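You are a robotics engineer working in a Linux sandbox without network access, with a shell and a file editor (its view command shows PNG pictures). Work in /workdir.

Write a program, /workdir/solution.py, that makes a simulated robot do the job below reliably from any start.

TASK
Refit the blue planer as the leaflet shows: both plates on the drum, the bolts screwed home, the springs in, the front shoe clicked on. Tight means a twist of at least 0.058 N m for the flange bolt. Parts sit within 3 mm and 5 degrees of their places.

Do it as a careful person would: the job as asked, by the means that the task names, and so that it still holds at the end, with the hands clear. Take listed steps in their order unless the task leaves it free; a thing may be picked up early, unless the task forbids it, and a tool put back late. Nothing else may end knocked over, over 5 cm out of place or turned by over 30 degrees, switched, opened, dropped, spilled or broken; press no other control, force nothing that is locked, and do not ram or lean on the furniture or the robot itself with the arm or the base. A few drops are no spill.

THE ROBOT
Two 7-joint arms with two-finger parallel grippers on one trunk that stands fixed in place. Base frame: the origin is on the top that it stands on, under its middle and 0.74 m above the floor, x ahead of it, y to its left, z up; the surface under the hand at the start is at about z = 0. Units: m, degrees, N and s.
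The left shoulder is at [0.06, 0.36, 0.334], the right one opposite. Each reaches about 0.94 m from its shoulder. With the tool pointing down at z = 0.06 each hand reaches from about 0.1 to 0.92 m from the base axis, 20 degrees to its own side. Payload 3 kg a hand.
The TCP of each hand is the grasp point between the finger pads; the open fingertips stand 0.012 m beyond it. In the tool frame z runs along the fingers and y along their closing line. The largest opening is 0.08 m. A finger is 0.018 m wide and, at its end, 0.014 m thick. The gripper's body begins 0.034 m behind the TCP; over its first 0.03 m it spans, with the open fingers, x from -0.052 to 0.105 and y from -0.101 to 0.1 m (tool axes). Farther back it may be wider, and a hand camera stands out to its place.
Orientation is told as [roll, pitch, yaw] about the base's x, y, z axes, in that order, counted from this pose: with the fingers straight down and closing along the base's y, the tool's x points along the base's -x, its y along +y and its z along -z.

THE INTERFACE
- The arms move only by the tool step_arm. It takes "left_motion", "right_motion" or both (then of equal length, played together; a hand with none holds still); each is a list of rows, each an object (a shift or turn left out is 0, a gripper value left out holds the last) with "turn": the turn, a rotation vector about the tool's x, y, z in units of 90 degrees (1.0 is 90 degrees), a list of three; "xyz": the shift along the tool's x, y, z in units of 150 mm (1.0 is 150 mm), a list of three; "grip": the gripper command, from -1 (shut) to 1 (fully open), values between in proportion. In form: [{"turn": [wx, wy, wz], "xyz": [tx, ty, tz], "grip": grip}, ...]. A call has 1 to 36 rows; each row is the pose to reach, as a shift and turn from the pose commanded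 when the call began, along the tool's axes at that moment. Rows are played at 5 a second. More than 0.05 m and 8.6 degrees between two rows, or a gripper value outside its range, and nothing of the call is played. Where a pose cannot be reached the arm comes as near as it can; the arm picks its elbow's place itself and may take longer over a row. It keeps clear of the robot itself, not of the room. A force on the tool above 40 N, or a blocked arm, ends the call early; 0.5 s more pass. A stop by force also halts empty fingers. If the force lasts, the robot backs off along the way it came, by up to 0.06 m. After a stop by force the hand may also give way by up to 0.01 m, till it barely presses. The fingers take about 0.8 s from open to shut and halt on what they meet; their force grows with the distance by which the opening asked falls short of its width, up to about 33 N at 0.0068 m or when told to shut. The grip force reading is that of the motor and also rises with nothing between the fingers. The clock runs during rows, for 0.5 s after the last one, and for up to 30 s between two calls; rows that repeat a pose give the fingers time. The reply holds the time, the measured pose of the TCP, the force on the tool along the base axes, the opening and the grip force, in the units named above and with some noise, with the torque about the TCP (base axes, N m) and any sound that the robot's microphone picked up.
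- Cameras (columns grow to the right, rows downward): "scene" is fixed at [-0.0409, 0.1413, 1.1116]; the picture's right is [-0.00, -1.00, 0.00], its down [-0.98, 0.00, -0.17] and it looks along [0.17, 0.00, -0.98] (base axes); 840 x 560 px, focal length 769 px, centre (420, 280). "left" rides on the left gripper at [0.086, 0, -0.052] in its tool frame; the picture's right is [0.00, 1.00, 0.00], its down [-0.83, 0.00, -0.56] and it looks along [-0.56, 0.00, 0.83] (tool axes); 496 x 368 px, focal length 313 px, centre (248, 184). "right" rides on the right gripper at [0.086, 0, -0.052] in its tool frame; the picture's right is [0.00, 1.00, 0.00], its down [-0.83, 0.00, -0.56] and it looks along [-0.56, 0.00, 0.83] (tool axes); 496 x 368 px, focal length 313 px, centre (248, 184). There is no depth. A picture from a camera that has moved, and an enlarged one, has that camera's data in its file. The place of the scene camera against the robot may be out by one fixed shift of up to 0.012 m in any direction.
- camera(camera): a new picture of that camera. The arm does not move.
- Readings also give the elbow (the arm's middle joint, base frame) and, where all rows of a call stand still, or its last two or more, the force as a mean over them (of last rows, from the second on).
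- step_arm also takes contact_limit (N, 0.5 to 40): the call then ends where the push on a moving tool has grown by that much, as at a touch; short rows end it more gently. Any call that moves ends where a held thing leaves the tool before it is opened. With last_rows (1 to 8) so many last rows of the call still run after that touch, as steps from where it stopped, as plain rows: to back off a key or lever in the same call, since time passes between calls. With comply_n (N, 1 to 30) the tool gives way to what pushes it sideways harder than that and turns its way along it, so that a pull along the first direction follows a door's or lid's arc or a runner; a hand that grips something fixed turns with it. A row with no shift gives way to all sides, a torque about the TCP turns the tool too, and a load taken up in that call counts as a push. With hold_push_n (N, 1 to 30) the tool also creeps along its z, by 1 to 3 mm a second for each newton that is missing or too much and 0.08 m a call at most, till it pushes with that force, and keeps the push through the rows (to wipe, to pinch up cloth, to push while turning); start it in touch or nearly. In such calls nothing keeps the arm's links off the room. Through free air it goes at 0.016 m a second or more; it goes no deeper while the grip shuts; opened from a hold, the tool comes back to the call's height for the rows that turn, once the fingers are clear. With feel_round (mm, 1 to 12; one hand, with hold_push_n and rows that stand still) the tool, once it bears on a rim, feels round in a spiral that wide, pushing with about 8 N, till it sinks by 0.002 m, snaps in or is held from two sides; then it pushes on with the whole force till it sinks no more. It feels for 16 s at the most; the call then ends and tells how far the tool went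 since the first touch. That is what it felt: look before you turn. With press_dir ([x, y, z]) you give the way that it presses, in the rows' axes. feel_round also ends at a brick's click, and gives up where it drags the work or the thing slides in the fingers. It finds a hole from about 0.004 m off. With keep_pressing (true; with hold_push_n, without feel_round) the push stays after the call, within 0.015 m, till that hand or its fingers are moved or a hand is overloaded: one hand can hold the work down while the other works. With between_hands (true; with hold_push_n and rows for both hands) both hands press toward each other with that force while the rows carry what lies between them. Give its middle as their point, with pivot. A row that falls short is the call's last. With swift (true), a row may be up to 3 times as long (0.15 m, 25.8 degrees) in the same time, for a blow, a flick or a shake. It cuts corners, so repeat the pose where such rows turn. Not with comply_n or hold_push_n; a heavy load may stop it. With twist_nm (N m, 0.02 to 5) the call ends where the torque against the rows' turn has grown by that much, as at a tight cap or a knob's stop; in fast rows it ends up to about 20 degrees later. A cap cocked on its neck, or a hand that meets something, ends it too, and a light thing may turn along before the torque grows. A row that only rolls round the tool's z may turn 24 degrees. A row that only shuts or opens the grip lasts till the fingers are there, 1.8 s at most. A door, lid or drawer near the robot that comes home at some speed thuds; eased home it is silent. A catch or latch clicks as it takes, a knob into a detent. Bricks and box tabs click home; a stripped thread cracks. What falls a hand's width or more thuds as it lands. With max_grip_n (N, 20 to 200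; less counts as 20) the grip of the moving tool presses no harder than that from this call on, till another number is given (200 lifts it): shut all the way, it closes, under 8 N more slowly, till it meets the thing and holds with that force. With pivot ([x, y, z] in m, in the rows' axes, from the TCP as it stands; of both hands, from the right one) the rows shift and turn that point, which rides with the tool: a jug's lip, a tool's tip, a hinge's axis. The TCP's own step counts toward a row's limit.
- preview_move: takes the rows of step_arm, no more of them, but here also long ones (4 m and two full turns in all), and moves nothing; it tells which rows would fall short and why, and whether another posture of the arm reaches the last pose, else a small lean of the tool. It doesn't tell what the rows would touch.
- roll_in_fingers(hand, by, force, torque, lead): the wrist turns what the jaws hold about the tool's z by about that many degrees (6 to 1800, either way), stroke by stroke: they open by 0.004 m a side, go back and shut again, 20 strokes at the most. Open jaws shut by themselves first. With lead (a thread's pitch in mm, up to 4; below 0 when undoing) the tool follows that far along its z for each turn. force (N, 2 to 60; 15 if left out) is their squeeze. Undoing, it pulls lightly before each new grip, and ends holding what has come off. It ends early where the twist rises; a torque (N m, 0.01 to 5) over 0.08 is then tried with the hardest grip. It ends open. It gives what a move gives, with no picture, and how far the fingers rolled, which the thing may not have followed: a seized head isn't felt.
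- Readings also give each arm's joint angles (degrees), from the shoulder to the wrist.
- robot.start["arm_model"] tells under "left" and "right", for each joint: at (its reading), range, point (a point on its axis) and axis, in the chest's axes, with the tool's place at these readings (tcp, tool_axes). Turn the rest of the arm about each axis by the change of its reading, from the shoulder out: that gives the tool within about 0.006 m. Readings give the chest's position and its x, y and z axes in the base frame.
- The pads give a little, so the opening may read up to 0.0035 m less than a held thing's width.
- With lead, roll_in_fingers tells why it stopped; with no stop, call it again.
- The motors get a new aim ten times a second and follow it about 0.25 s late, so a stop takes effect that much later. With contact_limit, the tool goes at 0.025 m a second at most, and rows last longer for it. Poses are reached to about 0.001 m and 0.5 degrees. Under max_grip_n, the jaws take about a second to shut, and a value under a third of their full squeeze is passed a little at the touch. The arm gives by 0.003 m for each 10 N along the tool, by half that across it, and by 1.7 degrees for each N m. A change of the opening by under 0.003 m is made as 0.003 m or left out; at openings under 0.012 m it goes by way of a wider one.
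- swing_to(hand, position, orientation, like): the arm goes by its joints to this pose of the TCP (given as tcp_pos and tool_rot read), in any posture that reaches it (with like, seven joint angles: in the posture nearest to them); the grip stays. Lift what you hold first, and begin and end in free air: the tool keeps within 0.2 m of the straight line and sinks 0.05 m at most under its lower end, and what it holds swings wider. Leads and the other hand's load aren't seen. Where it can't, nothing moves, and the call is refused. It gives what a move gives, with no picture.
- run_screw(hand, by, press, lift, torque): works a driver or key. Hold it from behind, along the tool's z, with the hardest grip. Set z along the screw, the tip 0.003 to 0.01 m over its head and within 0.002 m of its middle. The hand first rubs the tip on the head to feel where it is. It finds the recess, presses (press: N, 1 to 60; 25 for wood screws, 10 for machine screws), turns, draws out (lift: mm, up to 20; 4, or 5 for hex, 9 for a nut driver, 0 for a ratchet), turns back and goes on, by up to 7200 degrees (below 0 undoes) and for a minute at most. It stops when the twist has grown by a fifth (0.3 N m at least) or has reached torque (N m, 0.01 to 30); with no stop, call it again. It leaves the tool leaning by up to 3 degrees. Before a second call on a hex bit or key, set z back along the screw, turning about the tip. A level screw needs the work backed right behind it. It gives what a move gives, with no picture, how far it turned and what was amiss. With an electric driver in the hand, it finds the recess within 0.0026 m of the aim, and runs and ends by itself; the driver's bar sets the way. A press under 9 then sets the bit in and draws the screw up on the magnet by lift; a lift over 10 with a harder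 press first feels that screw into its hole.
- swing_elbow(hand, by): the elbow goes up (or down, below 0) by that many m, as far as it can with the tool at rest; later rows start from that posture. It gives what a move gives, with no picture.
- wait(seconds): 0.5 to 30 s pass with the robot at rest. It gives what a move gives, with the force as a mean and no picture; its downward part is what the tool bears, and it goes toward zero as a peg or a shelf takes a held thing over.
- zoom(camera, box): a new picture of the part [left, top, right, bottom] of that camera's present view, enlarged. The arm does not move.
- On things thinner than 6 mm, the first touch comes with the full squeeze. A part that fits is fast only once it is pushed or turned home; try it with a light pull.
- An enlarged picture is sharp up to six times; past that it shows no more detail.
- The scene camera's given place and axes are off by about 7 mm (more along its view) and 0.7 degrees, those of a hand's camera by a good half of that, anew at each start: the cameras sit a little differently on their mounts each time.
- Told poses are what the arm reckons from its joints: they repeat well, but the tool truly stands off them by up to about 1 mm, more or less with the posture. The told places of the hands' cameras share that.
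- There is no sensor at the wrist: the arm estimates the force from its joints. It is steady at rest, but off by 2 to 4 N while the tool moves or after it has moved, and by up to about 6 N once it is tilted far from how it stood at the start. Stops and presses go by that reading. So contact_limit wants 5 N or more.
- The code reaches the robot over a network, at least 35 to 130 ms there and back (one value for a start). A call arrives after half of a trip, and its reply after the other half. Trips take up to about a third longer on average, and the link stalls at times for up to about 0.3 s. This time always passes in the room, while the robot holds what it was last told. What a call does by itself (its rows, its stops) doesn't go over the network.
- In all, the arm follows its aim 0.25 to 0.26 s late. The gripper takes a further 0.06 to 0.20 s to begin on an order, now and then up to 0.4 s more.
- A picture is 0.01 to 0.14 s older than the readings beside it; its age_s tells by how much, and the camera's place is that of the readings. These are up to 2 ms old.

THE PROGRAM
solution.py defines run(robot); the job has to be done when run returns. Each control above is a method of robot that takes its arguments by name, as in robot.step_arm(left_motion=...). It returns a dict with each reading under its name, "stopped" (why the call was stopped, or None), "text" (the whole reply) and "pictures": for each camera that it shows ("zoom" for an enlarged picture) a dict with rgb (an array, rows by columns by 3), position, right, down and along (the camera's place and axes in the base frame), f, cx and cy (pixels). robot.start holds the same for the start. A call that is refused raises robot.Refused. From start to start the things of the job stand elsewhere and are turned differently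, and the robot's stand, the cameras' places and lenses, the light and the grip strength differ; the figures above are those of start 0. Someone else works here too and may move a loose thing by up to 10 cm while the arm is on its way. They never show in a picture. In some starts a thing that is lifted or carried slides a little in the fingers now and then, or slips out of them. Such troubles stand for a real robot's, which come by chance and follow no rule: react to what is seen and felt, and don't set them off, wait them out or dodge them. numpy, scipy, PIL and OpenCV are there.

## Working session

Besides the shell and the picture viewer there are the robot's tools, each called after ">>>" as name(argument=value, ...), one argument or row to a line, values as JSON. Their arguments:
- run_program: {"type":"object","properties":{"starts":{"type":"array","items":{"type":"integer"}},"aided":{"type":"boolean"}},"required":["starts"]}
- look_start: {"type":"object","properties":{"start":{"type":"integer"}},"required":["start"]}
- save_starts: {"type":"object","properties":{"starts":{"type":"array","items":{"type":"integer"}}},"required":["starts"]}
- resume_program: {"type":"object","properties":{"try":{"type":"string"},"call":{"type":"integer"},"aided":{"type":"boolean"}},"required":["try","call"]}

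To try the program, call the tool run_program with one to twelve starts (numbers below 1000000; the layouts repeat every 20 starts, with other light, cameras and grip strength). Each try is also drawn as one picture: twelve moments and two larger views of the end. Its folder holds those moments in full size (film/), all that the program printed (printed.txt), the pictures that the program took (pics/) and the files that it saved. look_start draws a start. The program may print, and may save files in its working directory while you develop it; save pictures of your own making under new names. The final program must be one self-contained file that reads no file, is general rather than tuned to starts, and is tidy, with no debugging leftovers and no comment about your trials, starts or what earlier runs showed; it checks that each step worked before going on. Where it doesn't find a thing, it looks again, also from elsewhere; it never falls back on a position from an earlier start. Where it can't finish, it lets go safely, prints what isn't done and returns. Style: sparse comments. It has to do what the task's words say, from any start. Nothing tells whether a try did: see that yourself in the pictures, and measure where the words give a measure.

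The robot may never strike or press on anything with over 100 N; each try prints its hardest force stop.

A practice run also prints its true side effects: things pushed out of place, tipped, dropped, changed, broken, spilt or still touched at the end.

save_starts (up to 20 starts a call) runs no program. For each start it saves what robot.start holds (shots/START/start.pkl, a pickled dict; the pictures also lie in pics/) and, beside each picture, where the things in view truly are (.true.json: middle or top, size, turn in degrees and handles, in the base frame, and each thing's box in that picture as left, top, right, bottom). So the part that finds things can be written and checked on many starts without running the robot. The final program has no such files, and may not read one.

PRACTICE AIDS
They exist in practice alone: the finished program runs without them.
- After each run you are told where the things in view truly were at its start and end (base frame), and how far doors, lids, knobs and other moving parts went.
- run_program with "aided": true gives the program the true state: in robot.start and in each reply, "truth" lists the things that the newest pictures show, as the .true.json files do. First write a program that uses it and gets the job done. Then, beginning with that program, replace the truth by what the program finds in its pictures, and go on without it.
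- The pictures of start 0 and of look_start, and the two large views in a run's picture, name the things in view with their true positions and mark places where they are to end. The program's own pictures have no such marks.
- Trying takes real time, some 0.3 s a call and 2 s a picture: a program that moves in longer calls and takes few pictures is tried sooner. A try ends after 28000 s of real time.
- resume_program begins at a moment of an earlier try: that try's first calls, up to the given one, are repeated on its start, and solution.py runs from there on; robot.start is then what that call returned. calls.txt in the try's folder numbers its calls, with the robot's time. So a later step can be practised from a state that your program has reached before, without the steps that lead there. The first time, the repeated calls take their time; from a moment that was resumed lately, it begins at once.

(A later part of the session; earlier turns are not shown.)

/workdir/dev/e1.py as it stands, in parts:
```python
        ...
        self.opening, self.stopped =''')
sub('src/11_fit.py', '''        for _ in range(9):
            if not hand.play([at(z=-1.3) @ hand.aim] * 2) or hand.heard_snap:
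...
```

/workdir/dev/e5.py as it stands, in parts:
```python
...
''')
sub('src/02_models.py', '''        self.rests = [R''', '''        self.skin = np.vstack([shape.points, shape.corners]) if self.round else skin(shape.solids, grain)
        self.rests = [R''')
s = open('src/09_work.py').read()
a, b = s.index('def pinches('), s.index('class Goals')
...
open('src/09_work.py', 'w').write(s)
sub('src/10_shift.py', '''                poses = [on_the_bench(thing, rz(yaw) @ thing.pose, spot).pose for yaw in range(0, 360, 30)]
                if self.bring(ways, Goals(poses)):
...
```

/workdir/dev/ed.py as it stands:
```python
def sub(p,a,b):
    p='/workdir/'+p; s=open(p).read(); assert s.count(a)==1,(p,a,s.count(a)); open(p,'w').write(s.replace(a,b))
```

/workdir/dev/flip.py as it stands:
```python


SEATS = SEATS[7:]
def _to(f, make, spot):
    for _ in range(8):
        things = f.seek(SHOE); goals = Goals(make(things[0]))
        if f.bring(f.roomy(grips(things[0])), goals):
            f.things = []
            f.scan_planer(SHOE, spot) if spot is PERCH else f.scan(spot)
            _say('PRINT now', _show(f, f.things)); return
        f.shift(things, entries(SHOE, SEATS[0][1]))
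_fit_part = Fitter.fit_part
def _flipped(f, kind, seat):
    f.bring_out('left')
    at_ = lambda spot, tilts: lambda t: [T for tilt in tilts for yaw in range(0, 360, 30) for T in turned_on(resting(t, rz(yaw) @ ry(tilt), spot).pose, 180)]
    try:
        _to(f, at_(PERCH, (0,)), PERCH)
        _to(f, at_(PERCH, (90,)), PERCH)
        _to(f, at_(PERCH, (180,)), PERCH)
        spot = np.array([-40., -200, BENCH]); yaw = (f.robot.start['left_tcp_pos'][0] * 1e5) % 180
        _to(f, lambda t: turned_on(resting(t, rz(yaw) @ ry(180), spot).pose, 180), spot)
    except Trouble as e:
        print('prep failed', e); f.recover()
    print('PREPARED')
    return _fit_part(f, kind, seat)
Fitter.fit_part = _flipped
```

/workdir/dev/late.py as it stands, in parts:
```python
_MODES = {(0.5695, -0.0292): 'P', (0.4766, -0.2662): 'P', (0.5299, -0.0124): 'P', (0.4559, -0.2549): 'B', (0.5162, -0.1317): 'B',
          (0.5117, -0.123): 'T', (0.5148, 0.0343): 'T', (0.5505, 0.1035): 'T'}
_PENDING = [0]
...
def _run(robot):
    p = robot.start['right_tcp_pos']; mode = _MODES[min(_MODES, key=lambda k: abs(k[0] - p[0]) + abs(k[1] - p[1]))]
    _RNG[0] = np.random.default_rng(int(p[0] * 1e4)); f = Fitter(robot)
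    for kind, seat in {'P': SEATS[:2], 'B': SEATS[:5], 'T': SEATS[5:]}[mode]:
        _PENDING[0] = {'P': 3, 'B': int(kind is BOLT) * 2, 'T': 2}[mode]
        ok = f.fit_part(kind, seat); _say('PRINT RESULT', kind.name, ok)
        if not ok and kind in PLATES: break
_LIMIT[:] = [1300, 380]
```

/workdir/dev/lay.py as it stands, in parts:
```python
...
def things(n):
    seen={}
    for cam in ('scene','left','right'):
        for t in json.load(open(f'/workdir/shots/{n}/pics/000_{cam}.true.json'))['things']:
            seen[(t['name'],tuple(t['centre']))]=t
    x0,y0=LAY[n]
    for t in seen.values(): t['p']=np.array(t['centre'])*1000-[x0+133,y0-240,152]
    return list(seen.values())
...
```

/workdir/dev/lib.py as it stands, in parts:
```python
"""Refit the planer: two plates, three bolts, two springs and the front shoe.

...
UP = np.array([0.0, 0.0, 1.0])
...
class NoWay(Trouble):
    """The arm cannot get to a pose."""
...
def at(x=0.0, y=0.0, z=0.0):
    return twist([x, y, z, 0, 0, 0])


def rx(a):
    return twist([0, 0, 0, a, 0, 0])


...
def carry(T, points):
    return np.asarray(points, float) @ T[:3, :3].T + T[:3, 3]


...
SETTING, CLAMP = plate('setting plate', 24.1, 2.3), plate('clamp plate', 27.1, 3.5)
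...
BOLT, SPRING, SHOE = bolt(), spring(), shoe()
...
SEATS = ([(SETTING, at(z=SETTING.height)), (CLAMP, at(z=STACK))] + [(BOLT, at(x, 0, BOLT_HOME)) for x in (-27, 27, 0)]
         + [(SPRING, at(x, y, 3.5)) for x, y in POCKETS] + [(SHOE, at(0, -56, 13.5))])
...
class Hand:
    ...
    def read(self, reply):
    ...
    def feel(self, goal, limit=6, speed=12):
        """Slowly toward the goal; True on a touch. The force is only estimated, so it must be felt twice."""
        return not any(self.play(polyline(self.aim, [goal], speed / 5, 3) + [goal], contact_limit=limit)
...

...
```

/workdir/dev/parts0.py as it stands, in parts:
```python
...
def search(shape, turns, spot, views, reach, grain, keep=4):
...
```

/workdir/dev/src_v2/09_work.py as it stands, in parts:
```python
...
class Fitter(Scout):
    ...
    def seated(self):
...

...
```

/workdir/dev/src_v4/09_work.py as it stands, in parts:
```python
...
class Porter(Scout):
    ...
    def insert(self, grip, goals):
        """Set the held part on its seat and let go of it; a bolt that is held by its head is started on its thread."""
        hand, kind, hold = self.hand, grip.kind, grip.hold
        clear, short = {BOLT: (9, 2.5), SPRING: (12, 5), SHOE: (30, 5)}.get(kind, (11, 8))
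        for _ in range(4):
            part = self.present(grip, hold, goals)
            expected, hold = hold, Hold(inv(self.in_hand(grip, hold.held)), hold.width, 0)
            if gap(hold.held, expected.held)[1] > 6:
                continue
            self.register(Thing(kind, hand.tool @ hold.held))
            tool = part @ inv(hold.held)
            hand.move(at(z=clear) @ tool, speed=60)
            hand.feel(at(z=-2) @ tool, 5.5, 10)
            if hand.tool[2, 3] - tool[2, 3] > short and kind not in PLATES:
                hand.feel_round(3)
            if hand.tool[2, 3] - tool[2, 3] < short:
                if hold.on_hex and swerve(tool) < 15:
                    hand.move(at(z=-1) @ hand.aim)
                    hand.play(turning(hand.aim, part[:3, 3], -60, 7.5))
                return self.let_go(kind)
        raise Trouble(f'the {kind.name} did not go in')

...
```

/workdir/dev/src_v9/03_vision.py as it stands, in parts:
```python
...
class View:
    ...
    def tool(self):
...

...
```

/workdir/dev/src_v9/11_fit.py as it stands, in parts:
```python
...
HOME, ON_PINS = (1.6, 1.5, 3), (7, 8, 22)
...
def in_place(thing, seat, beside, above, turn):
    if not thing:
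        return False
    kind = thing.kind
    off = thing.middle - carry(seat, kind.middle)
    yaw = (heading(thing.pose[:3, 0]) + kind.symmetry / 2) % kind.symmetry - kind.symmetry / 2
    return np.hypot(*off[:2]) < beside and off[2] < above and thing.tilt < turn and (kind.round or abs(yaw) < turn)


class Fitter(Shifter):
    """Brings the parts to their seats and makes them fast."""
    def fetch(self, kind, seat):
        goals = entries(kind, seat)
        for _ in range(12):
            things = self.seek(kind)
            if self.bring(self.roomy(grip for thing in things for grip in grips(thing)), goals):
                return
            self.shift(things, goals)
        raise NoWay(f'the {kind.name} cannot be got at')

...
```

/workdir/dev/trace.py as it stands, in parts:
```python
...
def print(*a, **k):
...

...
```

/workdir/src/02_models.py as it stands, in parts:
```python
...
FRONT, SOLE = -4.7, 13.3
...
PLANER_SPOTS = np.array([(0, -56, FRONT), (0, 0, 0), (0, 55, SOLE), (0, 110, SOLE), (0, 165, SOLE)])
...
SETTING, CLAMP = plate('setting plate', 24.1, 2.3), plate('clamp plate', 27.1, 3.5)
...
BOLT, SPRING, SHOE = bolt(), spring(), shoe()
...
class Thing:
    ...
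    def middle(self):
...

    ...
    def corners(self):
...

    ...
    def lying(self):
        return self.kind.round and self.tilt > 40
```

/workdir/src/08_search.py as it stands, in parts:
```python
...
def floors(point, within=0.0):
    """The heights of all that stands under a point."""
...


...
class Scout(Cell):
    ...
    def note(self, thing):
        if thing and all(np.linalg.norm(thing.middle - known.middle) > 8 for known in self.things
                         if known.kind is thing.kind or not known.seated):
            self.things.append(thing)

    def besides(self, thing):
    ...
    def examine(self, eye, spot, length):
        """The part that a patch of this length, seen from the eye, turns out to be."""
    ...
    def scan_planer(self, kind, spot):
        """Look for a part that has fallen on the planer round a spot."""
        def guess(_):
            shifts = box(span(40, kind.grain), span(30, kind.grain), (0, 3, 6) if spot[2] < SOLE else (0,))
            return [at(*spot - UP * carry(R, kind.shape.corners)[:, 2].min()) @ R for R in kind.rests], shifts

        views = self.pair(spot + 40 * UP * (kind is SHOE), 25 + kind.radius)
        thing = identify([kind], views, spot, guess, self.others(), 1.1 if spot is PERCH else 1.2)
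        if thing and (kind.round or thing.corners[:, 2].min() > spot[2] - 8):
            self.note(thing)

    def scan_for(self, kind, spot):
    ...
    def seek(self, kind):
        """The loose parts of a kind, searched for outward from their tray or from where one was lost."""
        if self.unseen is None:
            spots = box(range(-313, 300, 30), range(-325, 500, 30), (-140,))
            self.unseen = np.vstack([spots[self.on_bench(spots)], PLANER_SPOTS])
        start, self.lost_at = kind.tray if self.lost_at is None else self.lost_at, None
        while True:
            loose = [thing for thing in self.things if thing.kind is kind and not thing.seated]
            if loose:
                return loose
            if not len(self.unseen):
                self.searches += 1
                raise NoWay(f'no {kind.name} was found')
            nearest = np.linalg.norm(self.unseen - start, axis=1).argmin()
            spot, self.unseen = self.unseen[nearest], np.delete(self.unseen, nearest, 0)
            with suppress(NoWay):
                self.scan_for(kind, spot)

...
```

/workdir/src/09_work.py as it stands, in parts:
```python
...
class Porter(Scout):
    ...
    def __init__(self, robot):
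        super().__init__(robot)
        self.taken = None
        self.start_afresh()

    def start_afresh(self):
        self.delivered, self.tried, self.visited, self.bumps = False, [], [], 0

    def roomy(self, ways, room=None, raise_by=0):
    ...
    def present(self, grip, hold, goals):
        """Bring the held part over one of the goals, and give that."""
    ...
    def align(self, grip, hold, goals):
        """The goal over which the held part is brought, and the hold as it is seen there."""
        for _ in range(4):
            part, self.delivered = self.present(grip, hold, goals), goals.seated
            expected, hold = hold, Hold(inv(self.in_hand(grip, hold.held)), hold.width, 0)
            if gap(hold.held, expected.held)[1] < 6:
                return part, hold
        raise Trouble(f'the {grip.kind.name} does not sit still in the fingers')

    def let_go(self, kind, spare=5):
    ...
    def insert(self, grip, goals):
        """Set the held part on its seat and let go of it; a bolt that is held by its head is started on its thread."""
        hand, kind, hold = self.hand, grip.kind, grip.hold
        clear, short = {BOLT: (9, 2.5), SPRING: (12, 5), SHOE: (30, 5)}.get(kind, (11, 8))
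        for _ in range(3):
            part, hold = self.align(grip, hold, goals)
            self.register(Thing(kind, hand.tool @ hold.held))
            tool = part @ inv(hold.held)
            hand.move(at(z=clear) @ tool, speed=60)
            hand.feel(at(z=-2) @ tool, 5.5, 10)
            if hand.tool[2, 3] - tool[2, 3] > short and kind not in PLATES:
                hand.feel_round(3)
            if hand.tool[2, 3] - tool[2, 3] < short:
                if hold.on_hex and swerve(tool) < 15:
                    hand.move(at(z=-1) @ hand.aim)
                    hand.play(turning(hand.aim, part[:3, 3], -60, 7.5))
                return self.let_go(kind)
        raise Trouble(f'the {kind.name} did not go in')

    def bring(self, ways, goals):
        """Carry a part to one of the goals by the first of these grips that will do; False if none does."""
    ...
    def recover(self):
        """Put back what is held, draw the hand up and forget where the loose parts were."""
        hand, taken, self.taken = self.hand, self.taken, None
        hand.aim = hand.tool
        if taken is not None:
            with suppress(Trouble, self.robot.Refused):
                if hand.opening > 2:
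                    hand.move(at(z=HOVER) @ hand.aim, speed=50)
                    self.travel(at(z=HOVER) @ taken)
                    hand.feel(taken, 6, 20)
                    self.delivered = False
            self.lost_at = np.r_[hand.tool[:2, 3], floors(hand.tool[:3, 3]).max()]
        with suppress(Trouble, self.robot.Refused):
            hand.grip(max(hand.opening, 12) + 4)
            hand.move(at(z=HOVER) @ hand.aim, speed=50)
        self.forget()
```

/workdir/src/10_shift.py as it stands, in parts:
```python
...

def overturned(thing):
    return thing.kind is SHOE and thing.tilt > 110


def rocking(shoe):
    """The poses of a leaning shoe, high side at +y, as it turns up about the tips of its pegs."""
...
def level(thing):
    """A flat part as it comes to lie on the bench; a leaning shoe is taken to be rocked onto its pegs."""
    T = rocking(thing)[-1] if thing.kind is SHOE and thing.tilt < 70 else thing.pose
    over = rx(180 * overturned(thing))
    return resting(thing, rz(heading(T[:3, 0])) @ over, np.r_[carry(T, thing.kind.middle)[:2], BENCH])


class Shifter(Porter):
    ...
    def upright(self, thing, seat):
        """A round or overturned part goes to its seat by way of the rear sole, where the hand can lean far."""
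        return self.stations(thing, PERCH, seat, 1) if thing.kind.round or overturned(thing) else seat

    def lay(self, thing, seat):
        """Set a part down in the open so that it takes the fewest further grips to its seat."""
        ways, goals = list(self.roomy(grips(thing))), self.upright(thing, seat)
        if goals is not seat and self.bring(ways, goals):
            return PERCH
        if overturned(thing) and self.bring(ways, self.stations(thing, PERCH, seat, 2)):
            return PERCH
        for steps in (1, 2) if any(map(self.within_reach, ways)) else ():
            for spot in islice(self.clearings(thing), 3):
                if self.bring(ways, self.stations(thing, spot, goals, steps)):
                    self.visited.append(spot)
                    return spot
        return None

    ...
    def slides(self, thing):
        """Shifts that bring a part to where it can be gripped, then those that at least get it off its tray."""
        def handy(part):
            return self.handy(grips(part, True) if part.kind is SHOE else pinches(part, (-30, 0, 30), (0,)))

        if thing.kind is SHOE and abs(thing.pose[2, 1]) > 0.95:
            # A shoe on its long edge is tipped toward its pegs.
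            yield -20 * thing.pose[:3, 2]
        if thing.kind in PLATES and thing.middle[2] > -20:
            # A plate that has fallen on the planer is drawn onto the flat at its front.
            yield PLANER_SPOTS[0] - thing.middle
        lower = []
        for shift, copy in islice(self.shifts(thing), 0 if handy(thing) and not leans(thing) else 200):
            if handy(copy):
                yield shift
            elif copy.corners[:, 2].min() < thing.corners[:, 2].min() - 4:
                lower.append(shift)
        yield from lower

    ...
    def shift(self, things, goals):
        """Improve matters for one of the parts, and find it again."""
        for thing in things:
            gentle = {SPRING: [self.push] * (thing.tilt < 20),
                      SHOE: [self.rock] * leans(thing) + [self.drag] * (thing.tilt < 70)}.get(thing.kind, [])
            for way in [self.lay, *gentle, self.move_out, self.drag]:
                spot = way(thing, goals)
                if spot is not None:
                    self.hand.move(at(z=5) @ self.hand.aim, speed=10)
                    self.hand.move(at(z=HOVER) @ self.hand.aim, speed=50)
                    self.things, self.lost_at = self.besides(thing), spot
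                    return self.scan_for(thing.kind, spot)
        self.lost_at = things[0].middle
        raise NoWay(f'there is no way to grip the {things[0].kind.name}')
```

```bash
cd /workdir; for s in 1 9 10; do echo "== $s"; grep -E "PRINT|pick \(|scan_planer|inspect|nudge|examine  -> (set|cl)|(lay|drag|rock|move_out|push)  -> \[|left the|RAISED|limit" runs/063_start$s/trace.txt | grep -vE "test drop" | sed -E 's/ +/ /g; s/\[ /[/g; s/ \]/]/g; s/front shoe//g; s/ plate//g; s/ -> None//' | cut -c1-150 | head -36; done
```

```text
== 1
 56 examine -> clamp@[-133.4 188.3 -130.] yaw 0 tilt 0 err [-0.5 0.4 0.4] tilt 0 [0.72, 1.34, 0.58] [9s] 
 72 examine -> setting@[-133.8 240.1 -130.7] yaw -0 tilt 0 err [-0.8 0.2 0.7] tilt 0 [1.4, 0.92, 0.66] [11s] 
 212 pick (grip setting@[-133.6 240.2 -130.8] yaw -0 tilt 0 err [-0.6 0.3 -31.4] tilt 0 tool [-133.8 240.1 -121.8 0. 0. -0.] w 24 o 31.1) [1s] 
 219 PRINT DROPPED setting [-0.41 -0.15 68.68]
 229 scan_planer [1.39, 1.39] [18s] 
 268 drag -> [0.2 -55.9 -4.6] [8s] 
 277 scan_planer [1.37] [8s] 
 317 pick (grip setting@[1.6 -55.6 -3.8] yaw 2 tilt 0 err [3.6 0.6 -17.3] tilt 27 tool [-23.7 -56.4 10.3 0.3 -20. 2.] w 24 o 28.1) [1s] 
 333 stop: row 9 (right hand): the held thing left the t at [-260.5 160.58 -135.25] F [-0. -0.2 1.7] o 0.0
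 337 move_out -> [-260. 135. -152.] [16s] 
 359 examine -> setting@[-261.6 136.5 -150.6] yaw -85 tilt 0 err [-0.6 0.6 0.9] tilt 0 [1.39, 1.22, 0.4] [15s] 
 396 pick (grip setting@[-261.4 136.6 -150.7] yaw -85 tilt 0 err [-1.5 0.7 -31.2] tilt 0 tool [-261.6 136.5 -139.3 0. -0. -84.6] w 24 o 31.1) [1s] 
 410 PRINT DROPPED setting [-10. -4.14 64.17]
 421 scan_planer [1.41, 1.41] [16s] 
 446 pick (grip setting@[-10.1 1.7 6.7] yaw -12 tilt 15 err [-2.1 -1.1 -21.8] tilt 27 tool [4.4 -4.4 18.4 13.9 17.2 -11.1] w 24 o 28.1) [1s] 
 450 PRINT DROPPED setting [5.76 -4.77 65.56]
 461 scan_planer [1.41, 1.41] [16s] 
 503 drag -> [0.1 -55.8 -5.1] [8s] 
 512 scan_planer [0.58, 0.28, 0.33] [29s] 
 546 scan_planer [0.55, 0.34, 0.28] [29s] 
 579 scan_planer [0.78, 1.09, 0.09] [21s] 
 695 PRINT CAPPED
== 9
 50 examine -> clamp@[-132.8 188.1 -129.4] yaw -0 tilt 0 err [0.1 0.4 0.7] tilt 0 [0.77, 1.41, 0.8] [9s] 
 65 examine -> setting@[-132.5 240.1 -130.6] yaw -0 tilt 0 err [0.4 0.4 0.6] tilt 0 [1.4, 0.94, 0.6] [9s] 
 184 pick (grip setting@[-132.4 240. -130.7] yaw -0 tilt 0 err [0.4 0.3 -32.5] tilt 0 tool [-132.5 240.1 -121.8 0. 0. -0.1] w 24 o 31.1) [1s] 
 191 PRINT DROPPED setting [-22.04 28.21 71.05]
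 201 scan_planer [1.34] [4s] 
 214 pick (grip setting@[-21.5 52.6 14.6] yaw -179 tilt 0 err [0.8 0.1 -32.3] tilt 180 tool [-35.8 52.7 26.2 0. -5. 0.6] w 24 o 31.1) [1s] 
 223 PRINT DROPPED setting [9.4 -0.43 59.16]
 239 scan_planer [1.39, 1.39] [18s] 
 265 pick (grip setting@[7.7 -21. 3.4] yaw -166 tilt 4 err [0.1 -0.4 -31.5] tilt 3 tool [7.5 -21. 13.4 0.3 1.5 14.3] w 24 o 31.1) [0s] 
 273 PRINT DROPPED setting [-14.02 -3.19 68.67]
 290 scan_planer [1.4, 1.4] [17s] 
 315 pick (grip setting@[-13. -6.2 5.3] yaw -10 tilt 11 err [0.4 0.4 -31.6] tilt 10 tool [-5. -8.9 14.9 9.8 13.6 -9.9] w 24 o 31.1) [1s] 
 330 inspect -> setting@[0.5 0.8 1.3] yaw 0 tilt 0 err [0.9 1.1 0.4] tilt 0 [1.36] [1s] 
 330 PRINT RESULT setting True
 346 examine -> clamp@[-132.6 188.6 -129.8] yaw -0 tilt 0 err [0.4 0.6 0.4] tilt 0 [0.75, 1.41, 0.82] [17s] 
 466 pick (grip clamp@[-132.8 188.4 -129.9] yaw 0 tilt 0 err [0.1 0.4 -30.8] tilt 1 tool [-132.6 188.6 -121.5 -0. 0. -0.] w 27 o 34.1) [1s] 
 473 PRINT DROPPED clamp [0.32 7.89 63.76]
 483 scan_planer [0.86, 1.28] [19s] 
 522 stop: row 19 (right hand): passed its limit at 40 N (the readings are from after the stop)e is now the measured one at [0.08 -10.26 14.41] F [1.5
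 522 drag -> [-0.2 -56.2 -4.5] [6s] 
 530 scan_planer [0.47, 0.54, 0.22] [28s] 
 562 scan_planer [0.48, 0.86, 0.25] [27s] 
 594 scan_planer [0.52, 0.67, 0.86] [24s] 
 727 scan_planer [0.25, 0.59, 0.04] [29s] 
 758 PRINT CAPPED
== 10
 58 examine -> clamp@[-132.9 188.1 -129.6] yaw -0 tilt 0 err [0.5 -0.6 0.4] tilt 0 [0.74, 1.36, 0.85] [9s] 
 81 examine -> setting@[-132.6 240.3 -130.6] yaw -0 tilt 0 err [0.8 -0.3 0.4] tilt 0 [1.4, 0.87, 0.61] [8s] 
 227 pick (grip setting@[-132.6 240.2 -130.5] yaw -0 tilt 0 err [0.8 -0.4 -32.5] tilt 0 tool [-132.6 240.3 -121.7 -0. 0. -0.1] w 24 o 31.1) [1s] 
 234 PRINT DROPPED setting [0.26 7.87 53.09]
 244 scan_planer [1.4, 1.4] [18s] 
 294 pick (grip setting@[1.1 1.9 6.4] yaw -169 tilt 16 err [-2.3 4.3 1.4] tilt 167 tool [-35.2 -8.6 19.7 42.6 21.6 -165.8] w 24 o 31.1) RAISED Trouble
 294 move_out RAISED Trouble the setting was not gripped []
 294 PRINT Setback: the setting was not gripped.
 328 examine -> clamp@[-132.7 188.2 -129.9] yaw -0 tilt 0 err [0.7 -0.5 0.1] tilt 0 [0.72, 1.36, 0.62] [15s] 
 564 scan_planer [0.48, 1.12, 0.19] [30s] 
 599 scan_planer [0.15, 0.08, 0.04] [29s] 
 690 scan_planer [0.89, 0.68, 0.1] [29s] 
 749 scan_planer [1.38, 1.38] [21s] 
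 779 pick (grip setting@[4.1 -2.9 5.1] yaw -160 tilt 14 err [0.7 -0.5 -31.8] tilt 166 tool [-9.7 -10.8 16.2 15.2 -12.5 19.] w 24 o 31.1) [1s] 
 788 PRINT DROPPED setting [14.83 -4.2 67.47]
 803 scan_planer [1.39, 1.39] [15s] 
 822 PRINT CAPPED
```

```bash
cd /workdir && for s in 19 11 14 15 4; do echo "== $s"; grep -E "PRINT|pick \(|scan_planer|inspect|nudge|examine  -> (spr|bolt|fr).*tilt ([1-9])|(lay|drag|rock|move_out|push)  -> \[|RAISED|limit" runs/063_start$s/trace.txt | grep -vE "test drop|plate" | sed -E 's/ +/ /g; s/\[ /[/g; s/ \]/]/g; s/front shoe/shoe/g; s/ -> None//; s/ tool .*//' | cut -c1-120 | head -36; done
```

```text
== 19
 251 pick (grip bolt@[-116.2 144.7 -129.3] yaw -0 tilt 0 err [14. 23.4 0.4] tilt 0
 258 PRINT DROPPED bolt [-26.99 0.59 69.98]
 269 scan_planer [1.56] [36s] 
 309 pick (grip bolt@[-27.1 0.2 8.8] yaw 28 tilt 0 err [-0.7 0. -31.5] tilt 0
 315 PRINT DROPPED bolt [-27.19 -0.31 77.48]
 325 scan_planer [1.53] [37s] 
 366 pick (grip bolt@[-27. 0.2 8.8] yaw 30 tilt 0 err [-0.7 0. -30.4] tilt 0
 386 inspect -> bolt@[-27.3 0.4 8.8] yaw 30 tilt 0 err [-0.8 0.1 0.6] tilt 0 [1.5] [2s] 
 386 PRINT RESULT bolt True
 467 pick (grip bolt@[-146.5 144.9 -129.] yaw 0 tilt 0 err [-16.2 23.5 0.7] tilt 0
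 474 PRINT DROPPED bolt [6.59 -1.04 69.72]
 484 scan_planer [1.6, 1.6] [48s] 
 570 pick (grip bolt@[-12.2 4.6 13.1] yaw 8 tilt 101 err [14.3 4.3 4.8] tilt 0
 588 move_out -> [-50. 345. -152.] [31s] 
 607 examine -> bolt@[-51.5 348.9 -144.6] yaw -62 tilt 108 err [-1.3 -0.5 -1.] tilt 109 [0.59, 1.44, 1.44] [34s] 
 656 pick (grip bolt@[-51.9 348.9 -144.6] yaw -61 tilt 109 err [-1.6 0.5 -33.] tilt 109
 673 lay -> [-50. 345. -152.] [2s] 
 687 examine -> bolt@[-50.4 346.4 -146.] yaw 42 tilt 68 err [-1.2 -0. -0.4] tilt 68 [0.33, 1.35, 1.02] [36s] 
 720 PRINT CAPPED
== 11
 213 PRINT Setback: the right arm was stopped: stopped in row 5 (right hand): the held thing left the tool; the commande
 380 pick (grip bolt@[-115.4 145.4 -129.3] yaw -0 tilt 0 err [15.3 23.9 1.] tilt 0
 386 PRINT DROPPED bolt [-26.99 5.72 62.04]
 396 scan_planer [0.83, 0.82, 0.63] [58s] 
 430 scan_planer [0.65, 1.0, 0.13] [39s] 
 465 scan_planer [1.4, 1.4] [46s] 
 530 pick (grip bolt@[-23.7 -33.8 2.7] yaw -123 tilt 103 err [0.4 -0.2 -31.2] tilt 103
 544 lay -> [-50. 345. -152.] [20s] 
 562 examine -> bolt@[-51.6 345.4 -146.] yaw 35 tilt 68 err [0.6 0. 0.3] tilt 68 [0.27, 1.29, 1.29] [36s] 
 595 PRINT CAPPED
== 14
 65 examine -> spring@[-114.4 -32. -136.9] yaw 59 tilt 11 err [0.3 -1.6 1.2] tilt 0 [1.52, 1.12, 1.69] [21s] 
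 122 pick (grip spring@[-151.7 -31.5 -137.5] yaw 61 tilt 0 err [1. -1.1 -31.4] tilt 1
 136 PRINT DROPPED spring [-36.91 -56.27 48.77]
 146 scan_planer [0.77, 0.87, 0.19] [36s] 
 181 scan_planer [0.87, 0.87, 0.64] [33s] 
 216 scan_planer [0.97, 0.98, 0.07] [24s] 
 278 examine -> spring@[-113.8 -32.2 -136.2] yaw 179 tilt 10 err [0.8 -1.8 1.9] tilt 0 [1.51, 1.13, 1.72] [32s] 
 326 pick (grip spring@[-113.7 -31.7 -137.5] yaw -178 tilt 0 err [0.9 -1.3 -31.4] tilt 5
 333 PRINT DROPPED spring [-34. -55.9 49.4]
 344 scan_planer [1.69, 1.72] [20s] 
 410 pick (grip spring@[-24.1 -39.8 2.3] yaw -93 tilt 90 err [1.7 -0.4 -31.7] tilt 91
 424 move_out -> [20. -215. -152.] [20s] 
 442 examine -> spring@[19.5 -216.9 -144.9] yaw 24 tilt 88 err [1.1 -1.5 1.2] tilt 90 [1.84, 0.76, 1.84] [31s] 
 486 pick (grip spring@[19.7 -217.2 -144.9] yaw 25 tilt 89 err [1.4 -1.8 -31.8] tilt 90
 525 lay -> [0. 130. 13.3] [7s] 
 534 scan_planer [1.71] [5s] 
 548 pick (grip spring@[3. 135.2 21.8] yaw -63 tilt 0 err [1.7 -1.3 -31.2] tilt 1
 565 inspect -> spring@[-21.8 -56.8 -4.1] yaw -122 tilt 0 err [1. -1.5 1.] tilt 0 [2.05] [2s] 
 565 PRINT RESULT spring True
 692 examine -> spring@[-137.3 74.6 -145.] yaw -161 tilt 89 err [0.4 -1.1 1.1] tilt 90 [1.58, 0.91, 1.61] [33s] 
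 766 PRINT CAPPED
== 15
 97 pick (grip spring@[-152.4 -31.7 -137.5] yaw 115 tilt 0 err [1.3 0.3 -31.7] tilt 0
 103 PRINT DROPPED spring [-21.95 -55.37 46.54]
 113 scan_planer [1.29, 1.92] [24s] 
 147 pick (grip spring@[-20.8 -57. -3.6] yaw -63 tilt 33 err [0.8 1.1 -32.7] tilt 32
 152 PRINT DROPPED spring [-23.23 -56.32 69.86]
 163 scan_planer [1.68, 1.97] [23s] 
 195 pick (grip spring@[-22.5 -55.3 -3.1] yaw -117 tilt 10 err [0.1 0.7 -31.2] tilt 2
 215 inspect -> spring@[-22.3 -56.1 -3.3] yaw -175 tilt 0 err [1.1 0.9 1.6] tilt 0 [2.12] [2s] 
 215 PRINT RESULT spring True
 280 pick (grip spring@[-114. -31.5 -137.5] yaw 169 tilt 0 err [0.4 0.5 -31.7] tilt 0
 285 PRINT DROPPED spring [19.42 -55.32 56.99]
 296 scan_planer [1.7, 1.65] [21s] 
 321 scan_planer [0.92, 1.21] [25s] 
 321 PRINT Setback: there is no way to grip the spring.
 398 scan_planer [0.98, 1.13, 0.71] [32s] 
 432 scan_planer [0.98, 1.06, 0.07] [25s] 
 462 scan_planer [1.41, 1.88] [22s] 
 495 pick (grip spring@[22.5 -56.2 -1.8] yaw -20 tilt 55 err [-0.6 0.1 -31.6] tilt 56
 502 PRINT DROPPED spring [5.15 -56.49 48.06]
 512 scan_planer [1.64, 1.72] [21s] 
 554 pick (grip spring@[-3.2 -51.3 2.2] yaw 82 tilt 90 err [19.7 5. 7.4] tilt 0
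 579 lay -> [0. 130. 13.3] [8s] 
 588 scan_planer [1.88] [6s] 
 602 pick (grip spring@[4.7 123.4 21.8] yaw 118 tilt 0 err [-0.7 0.8 -31.] tilt 179
 621 inspect -> spring@[23.3 -55.2 -3.8] yaw 122 tilt 0 err [-0. 0.1 1.4] tilt 180 [2.08] [2s] 
 621 PRINT RESULT spring True
 686 pick (grip shoe@[-135.3 -177.4 -135.7] yaw 163 tilt 0 err [1.2 0.6 -32.9] tilt 0
 692 PRINT DROPPED shoe [0.16 -66.24 76.22]
 702 scan_planer [1.41] [14s] 
 726 pick (grip shoe@[-0.3 -67.7 11.1] yaw 1 tilt 0 err [0. 0.3 -31.9] tilt 0
 730 PRINT DROPPED shoe [-3.71 -56.24 72.51]
 740 scan_planer [0.92, 1.22] [22s] 
 767 scan_planer [0.96, 1.0, 0.95] [27s] 
 799 scan_planer [0.89, 0.93, 0.92] [18s] 
 820 PRINT CAPPED
== 4
 105 pick (grip spring@[-151.8 -30.9 -137.5] yaw 116 tilt 0 err [-1.1 0.9 -32.] tilt 1
 120 PRINT DROPPED spring [-21.85 -66.12 57.85]
 130 scan_planer [1.69, 1.67] [23s] 
 162 pick (grip spring@[-25.9 -66.7 3.8] yaw -61 tilt 0 err [-0.3 0.2 -32.7] tilt 0
 166 PRINT DROPPED spring [-21.93 -56.28 58.08]
 177 scan_planer [0.67, 0.77, 0.16] [37s] 
 212 scan_planer [0.87, 0.97, 0.48] [34s] 
 247 scan_planer [0.87, 0.89, 0.07] [24s] 
 310 examine -> spring@[-37.8 -160. -145.] yaw 37 tilt 91 err [-1.2 -1.2 0.6] tilt 90 [1.67, 0.69, 1.71] [28s] 
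 373 pick (grip spring@[-113.8 -31.2 -137.5] yaw 120 tilt 0 err [-1.1 -0.4 -32.] tilt 2
 394 inspect -> spring@[-21.5 -56.3 -3.] yaw 63 tilt 0 err [-0.9 -0.5 1.5] tilt 0 [2.09] [2s] 
 394 PRINT RESULT spring True
 414 pick (grip spring@[-37.7 -159.9 -145.] yaw 37 tilt 90 err [0.9 -2.2 -31.5] tilt 89
 433 lay -> [0. 130. 13.3] [5s] 
 442 scan_planer [1.72] [6s] 
 457 pick (grip spring@[-3.6 128.2 21.8] yaw -115 tilt 0 err [-0.8 -0. -32.8] tilt 0
 462 PRINT DROPPED spring [22.6 -65.9 51.61]
 472 scan_planer [1.99] [14s] 
 496 pick (grip spring@[22.6 -66.3 3.8] yaw -178 tilt 0 err [-0.7 0.4 -31.7] tilt 1
 500 PRINT DROPPED spring [21.31 -55.86 61.82]
 511 scan_planer [1.48, 1.74] [21s] 
 536 scan_planer [0.87, 0.97, 0.59] [34s] 
 571 scan_planer [0.88, 1.04, 0.06] [26s] 
 678 scan_planer [0.49, 0.63, 0.0] [27s] 
 721 examine -> bolt@[-110.8 109.4 -130.1] yaw -61 tilt 7 err [-1.1 -0.8 -0.7] tilt 7 [0.46, 1.49, 1.5] [30s] 
 754 PRINT CAPPED
```

```bash
cd /workdir && PYTHONPATH=dev python3 - <<'EOF'
from ed import sub
# overturned as a property
sub('src/10_shift.py', """def overturned(thing):
    return thing.kind is SHOE and thing.tilt > 110


""", "")
sub('src/10_shift.py', "rx(180 * overturned(thing))", "rx(180 * thing.overturned)")
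sub('src/10_shift.py', "thing.kind.round or overturned(thing) else", "thing.kind.round or thing.overturned else")
sub('src/10_shift.py', "if overturned(thing) and", "if thing.overturned and")
sub('src/02_models.py', """        return self.kind.round and self.tilt > 40
""", """        return self.kind.round and self.tilt > 40

    @property
    def overturned(self):
        return self.kind is SHOE and self.tilt > 110
""")
# F and the sunk check
sub('src/08_search.py', """            return [at(*spot - UP * carry(R, kind.shape.corners)[:, 2].min()) @ R for R in kind.rests], shifts
""", """            for known in self.things:
                if known.kind is kind:
                    shifts = shifts[np.hypot(*(spot + shifts - known.middle).T[:2]) > 11]
            return [at(*spot - UP * carry(R, kind.shape.corners)[:, 2].min()) @ R for R in kind.rests], shifts
""")
sub('src/08_search.py', """        if thing and (kind.round or thing.corners[:, 2].min() > spot[2] - 8):
""", """        # The planer's own edges can pass for an overturned shoe that is sunk into it.
        if thing and not (thing.overturned and thing.middle[2] < spot[2] + 12):
""")
# E
sub('src/08_search.py', """        start, self.lost_at = kind.tray if self.lost_at is None else self.lost_at, None
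        while True:
            loose = [thing for thing in self.things if thing.kind is kind and not thing.seated]
            if loose:
                return loose
            if not len(self.unseen):
                self.searches += 1
                raise NoWay(f'no {kind.name} was found')
            nearest = np.linalg.norm(self.unseen - start, axis=1).argmin()
""", """        while True:
            loose = [thing for thing in self.things if thing.kind is kind and not thing.seated]
            if loose:
                self.last_seen = loose[0].middle
                return loose
            if not len(self.unseen):
                self.searches += 1
                raise NoWay(f'no {kind.name} was found')
            nearest = np.linalg.norm(self.unseen - self.last_seen, axis=1).argmin()
""")
sub('src/10_shift.py', """        self.lost_at = things[0].middle
""", "")
sub('src/09_work.py', """        self.taken = None
        self.start_afresh()

    def start_afresh(self):
        self.delivered, self.tried, self.visited, self.bumps = False, [], [], 0
""", """        self.taken = None
        self.start_on(SETTING)

    def start_on(self, kind):
        self.last_seen, self.delivered, self.tried, self.visited, self.bumps = kind.tray, False, [], [], 0
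""")
sub('src/11_fit.py', "self.start_afresh()", "self.start_on(kind)")
# A
sub('src/09_work.py', """                    hand.feel(taken, 6, 20)
                    self.delivered = False
            self.lost_at = np.r_[hand.tool[:2, 3], floors(hand.tool[:3, 3]).max()]
""", """                    hand.feel(taken, 6, 20)
            self.lost_at = np.r_[hand.tool[:2, 3], floors(hand.tool[:3, 3]).max()]
            # What was lost over the seats may have fallen onto its own.
            self.delivered = np.hypot(*self.lost_at[:2]) < 90
""")
sub('src/09_work.py', """            part, self.delivered = self.present(grip, hold, goals), goals.seated
""", """            part = self.present(grip, hold, goals)
""")
sub('src/09_work.py', """                return self.let_go(kind)
""", """                self.delivered = True
                return self.let_go(kind)
""")
# B
sub('src/11_fit.py', """            things = self.seek(kind)
            if self.bring(""", """            things = self.seek(kind)
            if in_place(things[0], seat, *HOME):
                return self.things.remove(things[0])
            if self.bring(""")
# C
sub('src/10_shift.py', """                    return self.scan_for(thing.kind, spot)
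""", """                    self.unseen = np.unique(np.vstack([self.unseen, PLANER_SPOTS]), axis=0)
                    return self.scan_for(thing.kind, spot)
""")
# D
sub('src/10_shift.py', """            # A plate that has fallen on the planer is drawn onto the flat at its front.
            yield PLANER_SPOTS[0] - thing.middle
""", """            # A plate that has fallen on the drum is drawn away from the pins, onto a flat.
            yield ((0, 62, SOLE) if thing.middle[1] > 10 else (0, -63, FRONT)) - thing.middle
""")
EOF
sed -i 's/lost_at/last_seen/g' src/*.py && grep -n "last_seen\|delivered" src/*.py | cut -c1-170; grep -n "lost_at\|start_afresh" dev/trace.py dev/late.py dev/flip.py dev/noscrew.py; grep -n "def best_of" -A40 src/03_vision.py
```

```text
src/08_search.py:53:        self.unseen, self.last_seen, self.searches = None, None, 0
src/08_search.py:147:                self.last_seen = loose[0].middle
src/08_search.py:152:            nearest = np.linalg.norm(self.unseen - self.last_seen, axis=1).argmin()
src/08_search.py:167:            self.last_seen = thing.middle
src/09_work.py:142:        self.last_seen, self.delivered, self.tried, self.visited, self.bumps = kind.tray, False, [], [], 0
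src/09_work.py:254:                self.delivered = True
src/09_work.py:286:            self.last_seen = np.r_[hand.tool[:2, 3], floors(hand.tool[:3, 3]).max()]
src/09_work.py:288:            self.delivered = np.hypot(*self.last_seen[:2]) < 90
src/10_shift.py:250:                    self.things, self.last_seen = self.besides(thing), spot
src/11_fit.py:87:        if not self.delivered:
src/11_fit.py:96:            self.delivered, self.last_seen = False, seat[:3, 3]
200:def best_of(kind, views, poses, shifts, others):
201-    """The best pose of a part among these poses, each tried at these shifts."""
202-    suited, found = [view.suited(kind.shape, poses[0][:3, 3]) for view in views], []
203-    grain = kind.grain / (1.5 if kind is BOLT else 1)
204-    for T in poses:
205-        worth = sum(v.agreement(kind.shape, inv(v.camera) @ T, shifts @ v.camera[:3, :3], v.fingers(), grain, 90)
206-                    for v in suited)
207-        worth[carry(T, kind.shape.corners)[:, 2].min() + shifts[:, 2] < BENCH - 1 - kind.grain] = -1
208-        found.append((worth.max(), at(*shifts[worth.argmax()]) @ T))
209-    found.sort(key=lambda f: -f[0])
210-    best = max((polish(kind, T, views, others) for _, T in found[:6]), key=lambda f: f[1])
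211-    if best[1] < 1.2:
212-        best = max([best, *(polish(kind, T, views, others) for _, T in found[6:12])], key=lambda f: f[1])
213-    again = [best[0] @ rz(spin) for spin in (span(20, 20) if kind is BOLT else (0,))]
214-    return max(best, *(polish(kind, T, views, others) for T in again), key=lambda f: f[1])
215-
216-
217-def tumbled(kind, T, views, others):
218-    """The best pose of a part near T, whichever way it has come to lie."""
219-    middle = at(*carry(T, kind.middle))
220-    if kind.round:
221-        turns = [rz(yaw) @ ry(tilt) @ rz(spin) for tilt in range(0, 181 if kind is BOLT else 91, 15)
222-                 for yaw in np.linspace(0, 360, max(1, round(24 * math.sin(math.radians(tilt)))), endpoint=False)
223-                 for spin in ((0, 20, 40) if kind is BOLT else (0, 120, 240))]
224-    else:
225-        turns = [inv(middle) @ T @ at(*kind.middle) @ rz(yaw) @ ry(a) @ rx(b)
226-                 for yaw, a, b in product(range(0, kind.symmetry, 180), span(49, 7), span(84, 12))]
227-    steps, poses = span(3.1, 1) * kind.grain, [middle @ R @ at(*-kind.middle) for R in turns]
228-    return best_of(kind, views, poses, box(steps, steps, 5 / 3 * steps), others)
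229-
230-
231-def between_fingers(kind, view, held):
232-    """The pose of a held part. One picture hardly tells depth, so a slide is taken to be along the fingers."""
233-    view, shape, g = view.suited(kind.shape, carry(view.tool @ held, kind.middle)), kind.shape, kind.grain
234-    camera, pad, fingers = inv(view.hand.mount), at(z=8), view.fingers()
235-    shifts, found = box(span(g, g / 2), (0,), span(3.7, g / 3) + 2.3), []
236-    price = np.array([0.05, 0, 0.012, 0, 0.008 if kind is SPRING else 0.004, 0])
237-
238-    def settle(T):
239-        def place(x):
240-            return camera @ pad @ twist(x[:5].tolist() + [0]) @ inv(pad) @ T @ rz(x[5])
```

```bash
cd /workdir && python3 - <<'EOF'
import re, glob, numpy as np, collections
D = collections.defaultdict(list)
for f in glob.glob('runs/0[56][0-9]_start*/trace.txt'):
    if f < 'runs/055': continue
    for l in open(f):
        m = re.search(r'inspect  -> ([a-z ]+)@\[\s*(\S+)\s+(\S+)\s+([^\]\s]+)\s*\] yaw (\S+) tilt (\S+).*?\[([0-9., ]+)\] \[', l)
        if m: D[m[1]].append((float(m[4]), max(map(float, m[7].split(',')))))
for k, v in D.items():
    v = np.array(v); print(k, len(v), 'z', np.percentile(v[:, 0], [0, 5, 50, 95, 100]).round(1), 'worth', np.percentile(v[:, 1], [0, 5, 50, 100]))
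    if k == 'bolt':
        w = v[v[:,0] < 6.5]; print('  home', np.percentile(w[:, 0], [0, 5, 50, 95, 100]).round(1))
EOF
```

```text
spring 80 z [-7.1 -4.6 -3.8 -3.2 -2.9] worth [1.7   2.029 2.12  2.31 ]
front shoe 78 z [-4.2 -3.9 -3.  -2.1 -1.9] worth [1.33   1.3785 1.47   1.57  ]
setting plate 46 z [0.7 0.8 1.1 4.6 5.9] worth [1.35   1.3525 1.38   1.41  ]
clamp plate 44 z [3.9 4.  4.4 6.8 7.5] worth [1.32 1.34 1.38 1.42]
bolt 176 z [2.9 3.4 7.4 8.8 9.1] worth [1.25 1.4  1.52 1.72]
  home [2.9 3.2 3.7 4.1 4.2]
```

```bash
cd /workdir && PYTHONPATH=dev python3 - <<'EOF'
from ed import sub
sub('src/08_search.py', """        if thing and all(np.linalg.norm(thing.middle - known.middle) > 8 for known in self.things
                         if known.kind is thing.kind or not known.seated):
            self.things.append(thing)
""", """        \"\"\"Add a part unless a known one fills its place; it may lie on top of one that is seated.\"\"\"
        def fills(known):
            off = thing.middle - known.middle
            return np.linalg.norm(off) < 8 and (known.kind is thing.kind or not known.seated or off[2] < 1.5)

        if thing and not any(map(fills, self.things)):
            self.things.append(thing)
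""")
sub('src/11_fit.py', """    return np.hypot(*off[:2]) < beside and off[2] < above and thing.tilt < turn and (kind.round or abs(yaw) < turn)
""", """    return np.hypot(*off[:2]) < beside and -2.6 < off[2] < above and max(thing.tilt, abs(yaw) * (not kind.round)) < turn
""")
s = open('dev/late.py').read()
s = s.replace("(0.5117, -0.123): 'T'", "(0.5117, -0.123): 'S'").replace("'T': SEATS[5:]}", "'T': SEATS[5:7], 'S': SEATS[7:]}")
s = s.replace("_PENDING[0] = {'P': 3, 'B': int(kind is BOLT) * 2, 'T': 2}[mode]", "_PENDING[0] = {'P': 2 + (kind is CLAMP), 'B': int(kind is BOLT) * 2, 'T': 2 * (seat[0, 3] > 0), 'S': 4}[mode]")
s = s.replace("f = Fitter(robot)\n", "f = Fitter(robot)\n    if mode in 'PS': f.examine = lambda eye, spot, length: None if length < 40 else Fitter.examine(f, eye, spot, length)\n")
s = s.replace("[1300, 380]", "[1300, 300]")
open('dev/late.py', 'w').write(s)
EOF
awk 'length > 120' src/* ; dev/build.sh dev/rec.py dev/trace.py dev/cap.py dev/noscrew.py dev/late.py
```

```text
built
```

>>> run_program(
  starts=[1,9,10,14,4],
  aided=true,
)

```text
start 1: the program ran to its end; ended at 400 s after 220 calls; force stops 0; side effects: none; picture: runs/064_start1/film.png
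truly, at the start (base frame, m): setting plate middle [0.244, 0.2, 0.021], turned -90.0 degrees; drum clamp plate middle [0.244, 0.148, 0.022], turned -90.0 degrees; shoe spring middle [0.225, -0.071, 0.014], turned -90.0 degrees; shoe spring middle [0.263, -0.071, 0.014], turned -90.0 degrees; flange bolt middle [0.231, 0.105, 0.022], turned -90.0 degrees; flange bolt middle [0.261, 0.105, 0.022], turned -90.0 degrees; flange bolt middle [0.246, 0.081, 0.022], turned -90.0 degrees; front shoe middle [0.244, -0.129, 0.025], turned -90.0 degrees; planer leaflet middle [0.564, 0.235, 0.133], turned -76.0 degrees
truly, at the end (base frame, m): setting plate middle [0.377, -0.04, 0.153], turned -90.0 degrees; drum clamp plate middle [0.377, -0.04, 0.156], turned -90.0 degrees; shoe spring middle [0.225, -0.071, 0.014], turned -90.0 degrees; shoe spring middle [0.263, -0.071, 0.014], turned -90.0 degrees; flange bolt middle [0.231, 0.105, 0.022], turned -90.0 degrees; flange bolt middle [0.261, 0.105, 0.022], turned -90.0 degrees; flange bolt middle [0.246, 0.081, 0.022], turned -90.0 degrees; front shoe middle [0.244, -0.129, 0.025], turned -90.0 degrees; planer leaflet middle [0.564, 0.235, 0.133], turned -76.0 degrees
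Setback: test drop.
The setting plate is not on its seat.
Setback: test drop.
The setting plate is not on its seat.
Setback: test drop.

start 9: the program ran to its end; ended at 743 s after 405 calls; force stops 0; side effects: none; picture: runs/064_start9/film.png
truly, at the start (base frame, m): setting plate middle [0.244, 0.1, 0.021], turned -90.0 degrees; drum clamp plate middle [0.244, 0.048, 0.022], turned -90.0 degrees; shoe spring middle [0.225, -0.17, 0.014], turned -83.0 degrees; shoe spring middle [0.263, -0.171, 0.014], turned -90.0 degrees; flange bolt middle [0.231, 0.005, 0.022], turned -90.0 degrees; flange bolt middle [0.261, 0.005, 0.022], turned -90.0 degrees; flange bolt middle [0.246, -0.019, 0.022], turned -90.0 degrees; front shoe middle [0.244, -0.229, 0.025], turned -90.0 degrees; planer leaflet middle [0.594, 0.138, 0.133], turned -91.0 degrees
truly, at the end (base frame, m): setting plate middle [0.377, -0.14, 0.153], turned -90.0 degrees; drum clamp plate middle [0.379, -0.115, 0.145], turned 3.0 degrees; shoe spring middle [0.225, -0.17, 0.014], turned -83.0 degrees; shoe spring middle [0.263, -0.171, 0.014], turned -90.0 degrees; flange bolt middle [0.231, 0.005, 0.022], turned -90.0 degrees; flange bolt middle [0.261, 0.005, 0.022], turned -90.0 degrees; flange bolt middle [0.246, -0.019, 0.022], turned -90.0 degrees; front shoe middle [0.244, -0.229, 0.025], turned -90.0 degrees; pivot nut middle [0.377, -0.52, 0.049], turned -90.0 degrees
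Setback: test drop.
The setting plate is not on its seat.
Setback: test drop.
The setting plate is not on its seat.
Setback: the setting plate was not gripped.
Setback: the right arm was stopped: stopped in row 6 (right hand): the held thing left the tool; the commanded pose is now the measured one.
The setting plate is not on its seat.
Setback: test drop.
The clamp plate is not on its seat.
Setback: test drop.
The clamp plate is not on its seat.
Setback: test drop.
The clamp plate is not on its seat.
CAPPED

start 10: the program ran to its end; ended at 769 s after 414 calls; force stops 0; side effects: none; picture: runs/064_start10/film.png
truly, at the start (base frame, m): setting plate middle [0.194, 0.2, 0.021], turned -90.0 degrees; drum clamp plate middle [0.194, 0.148, 0.022], turned -90.0 degrees; shoe spring middle [0.175, -0.071, 0.014], turned -90.0 degrees; shoe spring middle [0.213, -0.071, 0.014], turned -90.0 degrees; flange bolt middle [0.181, 0.105, 0.022], turned -90.0 degrees; flange bolt middle [0.211, 0.105, 0.022], turned -90.0 degrees; flange bolt middle [0.196, 0.081, 0.022], turned -90.0 degrees; front shoe middle [0.194, -0.129, 0.025], turned -90.0 degrees; planer leaflet middle [0.525, 0.27, 0.133], turned -83.0 degrees
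truly, at the end (base frame, m): setting plate middle [0.326, -0.013, 0.123], turned 93.0 degrees; drum clamp plate middle [0.194, 0.148, 0.022], turned -90.0 degrees; shoe spring middle [0.175, -0.071, 0.014], turned -90.0 degrees; shoe spring middle [0.213, -0.071, 0.014], turned -90.0 degrees; flange bolt middle [0.181, 0.105, 0.022], turned -90.0 degrees; flange bolt middle [0.211, 0.105, 0.022], turned -90.0 degrees; flange bolt middle [0.196, 0.081, 0.022], turned -90.0 degrees; front shoe middle [0.194, -0.129, 0.025], turned -90.0 degrees
Setback: test drop.
The setting plate is not on its seat.
Setback: no setting plate was found.
Setback: there is no way to grip the setting plate.
CAPPED

start 14: the program ran to its end; ended at 665 s after 298 calls; force stops 0; side effects: none; picture: runs/064_start14/film.png
truly, at the start (base frame, m): setting plate middle [0.144, 0.15, 0.021], turned -90.0 degrees; drum clamp plate middle [0.144, 0.098, 0.022], turned -90.0 degrees; shoe spring middle [0.125, -0.121, 0.014], turned -90.0 degrees; shoe spring middle [0.163, -0.121, 0.014], turned -90.0 degrees; flange bolt middle [0.131, 0.055, 0.022], turned -90.0 degrees; flange bolt middle [0.161, 0.055, 0.022], turned -90.0 degrees; flange bolt middle [0.146, 0.031, 0.022], turned -90.0 degrees; front shoe middle [0.144, -0.179, 0.025], turned -90.0 degrees; planer leaflet middle [0.508, 0.275, 0.133], turned -87.0 degrees
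truly, at the end (base frame, m): setting plate middle [0.144, 0.15, 0.021], turned -90.0 degrees; drum clamp plate middle [0.144, 0.098, 0.022], turned -90.0 degrees; shoe spring middle [0.125, -0.114, 0.018], turned -79.0 degrees; shoe spring middle [0.164, -0.12, 0.014], turned -83.0 degrees; flange bolt middle [0.131, 0.055, 0.022], turned -90.0 degrees; flange bolt middle [0.161, 0.055, 0.022], turned -90.0 degrees; flange bolt middle [0.146, 0.031, 0.022], turned -90.0 degrees; front shoe middle [0.156, -0.147, 0.044], turned -99.0 degrees; pivot nut middle [0.277, -0.47, 0.049], turned -90.0 degrees
Setback: test drop.
The front shoe is not on its seat.
Setback: test drop.
The front shoe is not on its seat.
Setback: test drop.
The front shoe is not on its seat.
Setback: there is no way to grip the front shoe.
CAPPED

start 4: the program ran to its end; ended at 210 s after 118 calls; force stops 0; side effects: none; picture: runs/064_start4/film.png
truly, at the start (base frame, m): setting plate middle [0.194, 0.25, 0.021], turned -90.0 degrees; drum clamp plate middle [0.194, 0.198, 0.022], turned -90.0 degrees; shoe spring middle [0.175, -0.021, 0.014], turned -90.0 degrees; shoe spring middle [0.213, -0.021, 0.014], turned -90.0 degrees; flange bolt middle [0.181, 0.155, 0.022], turned -90.0 degrees; flange bolt middle [0.211, 0.155, 0.022], turned -90.0 degrees; flange bolt middle [0.216, 0.12, 0.022], turned 29.0 degrees; front shoe middle [0.194, -0.079, 0.025], turned -90.0 degrees; planer leaflet middle [0.545, 0.333, 0.133], turned -80.0 degrees
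truly, at the end (base frame, m): setting plate middle [0.194, 0.25, 0.021], turned -90.0 degrees; drum clamp plate middle [0.194, 0.198, 0.022], turned -90.0 degrees; shoe spring middle [0.304, -0.047, 0.147], turned -53.0 degrees; shoe spring middle [0.349, -0.046, 0.147], turned -66.0 degrees; flange bolt middle [0.181, 0.155, 0.022], turned -90.0 degrees; flange bolt middle [0.211, 0.155, 0.022], turned -90.0 degrees; flange bolt middle [0.216, 0.12, 0.022], turned 29.0 degrees; front shoe middle [0.194, -0.079, 0.025], turned -90.0 degrees; pivot nut middle [0.327, -0.37, 0.049], turned -90.0 degrees
Setback: test drop.
The spring is not on its seat.
Setback: test drop.
```

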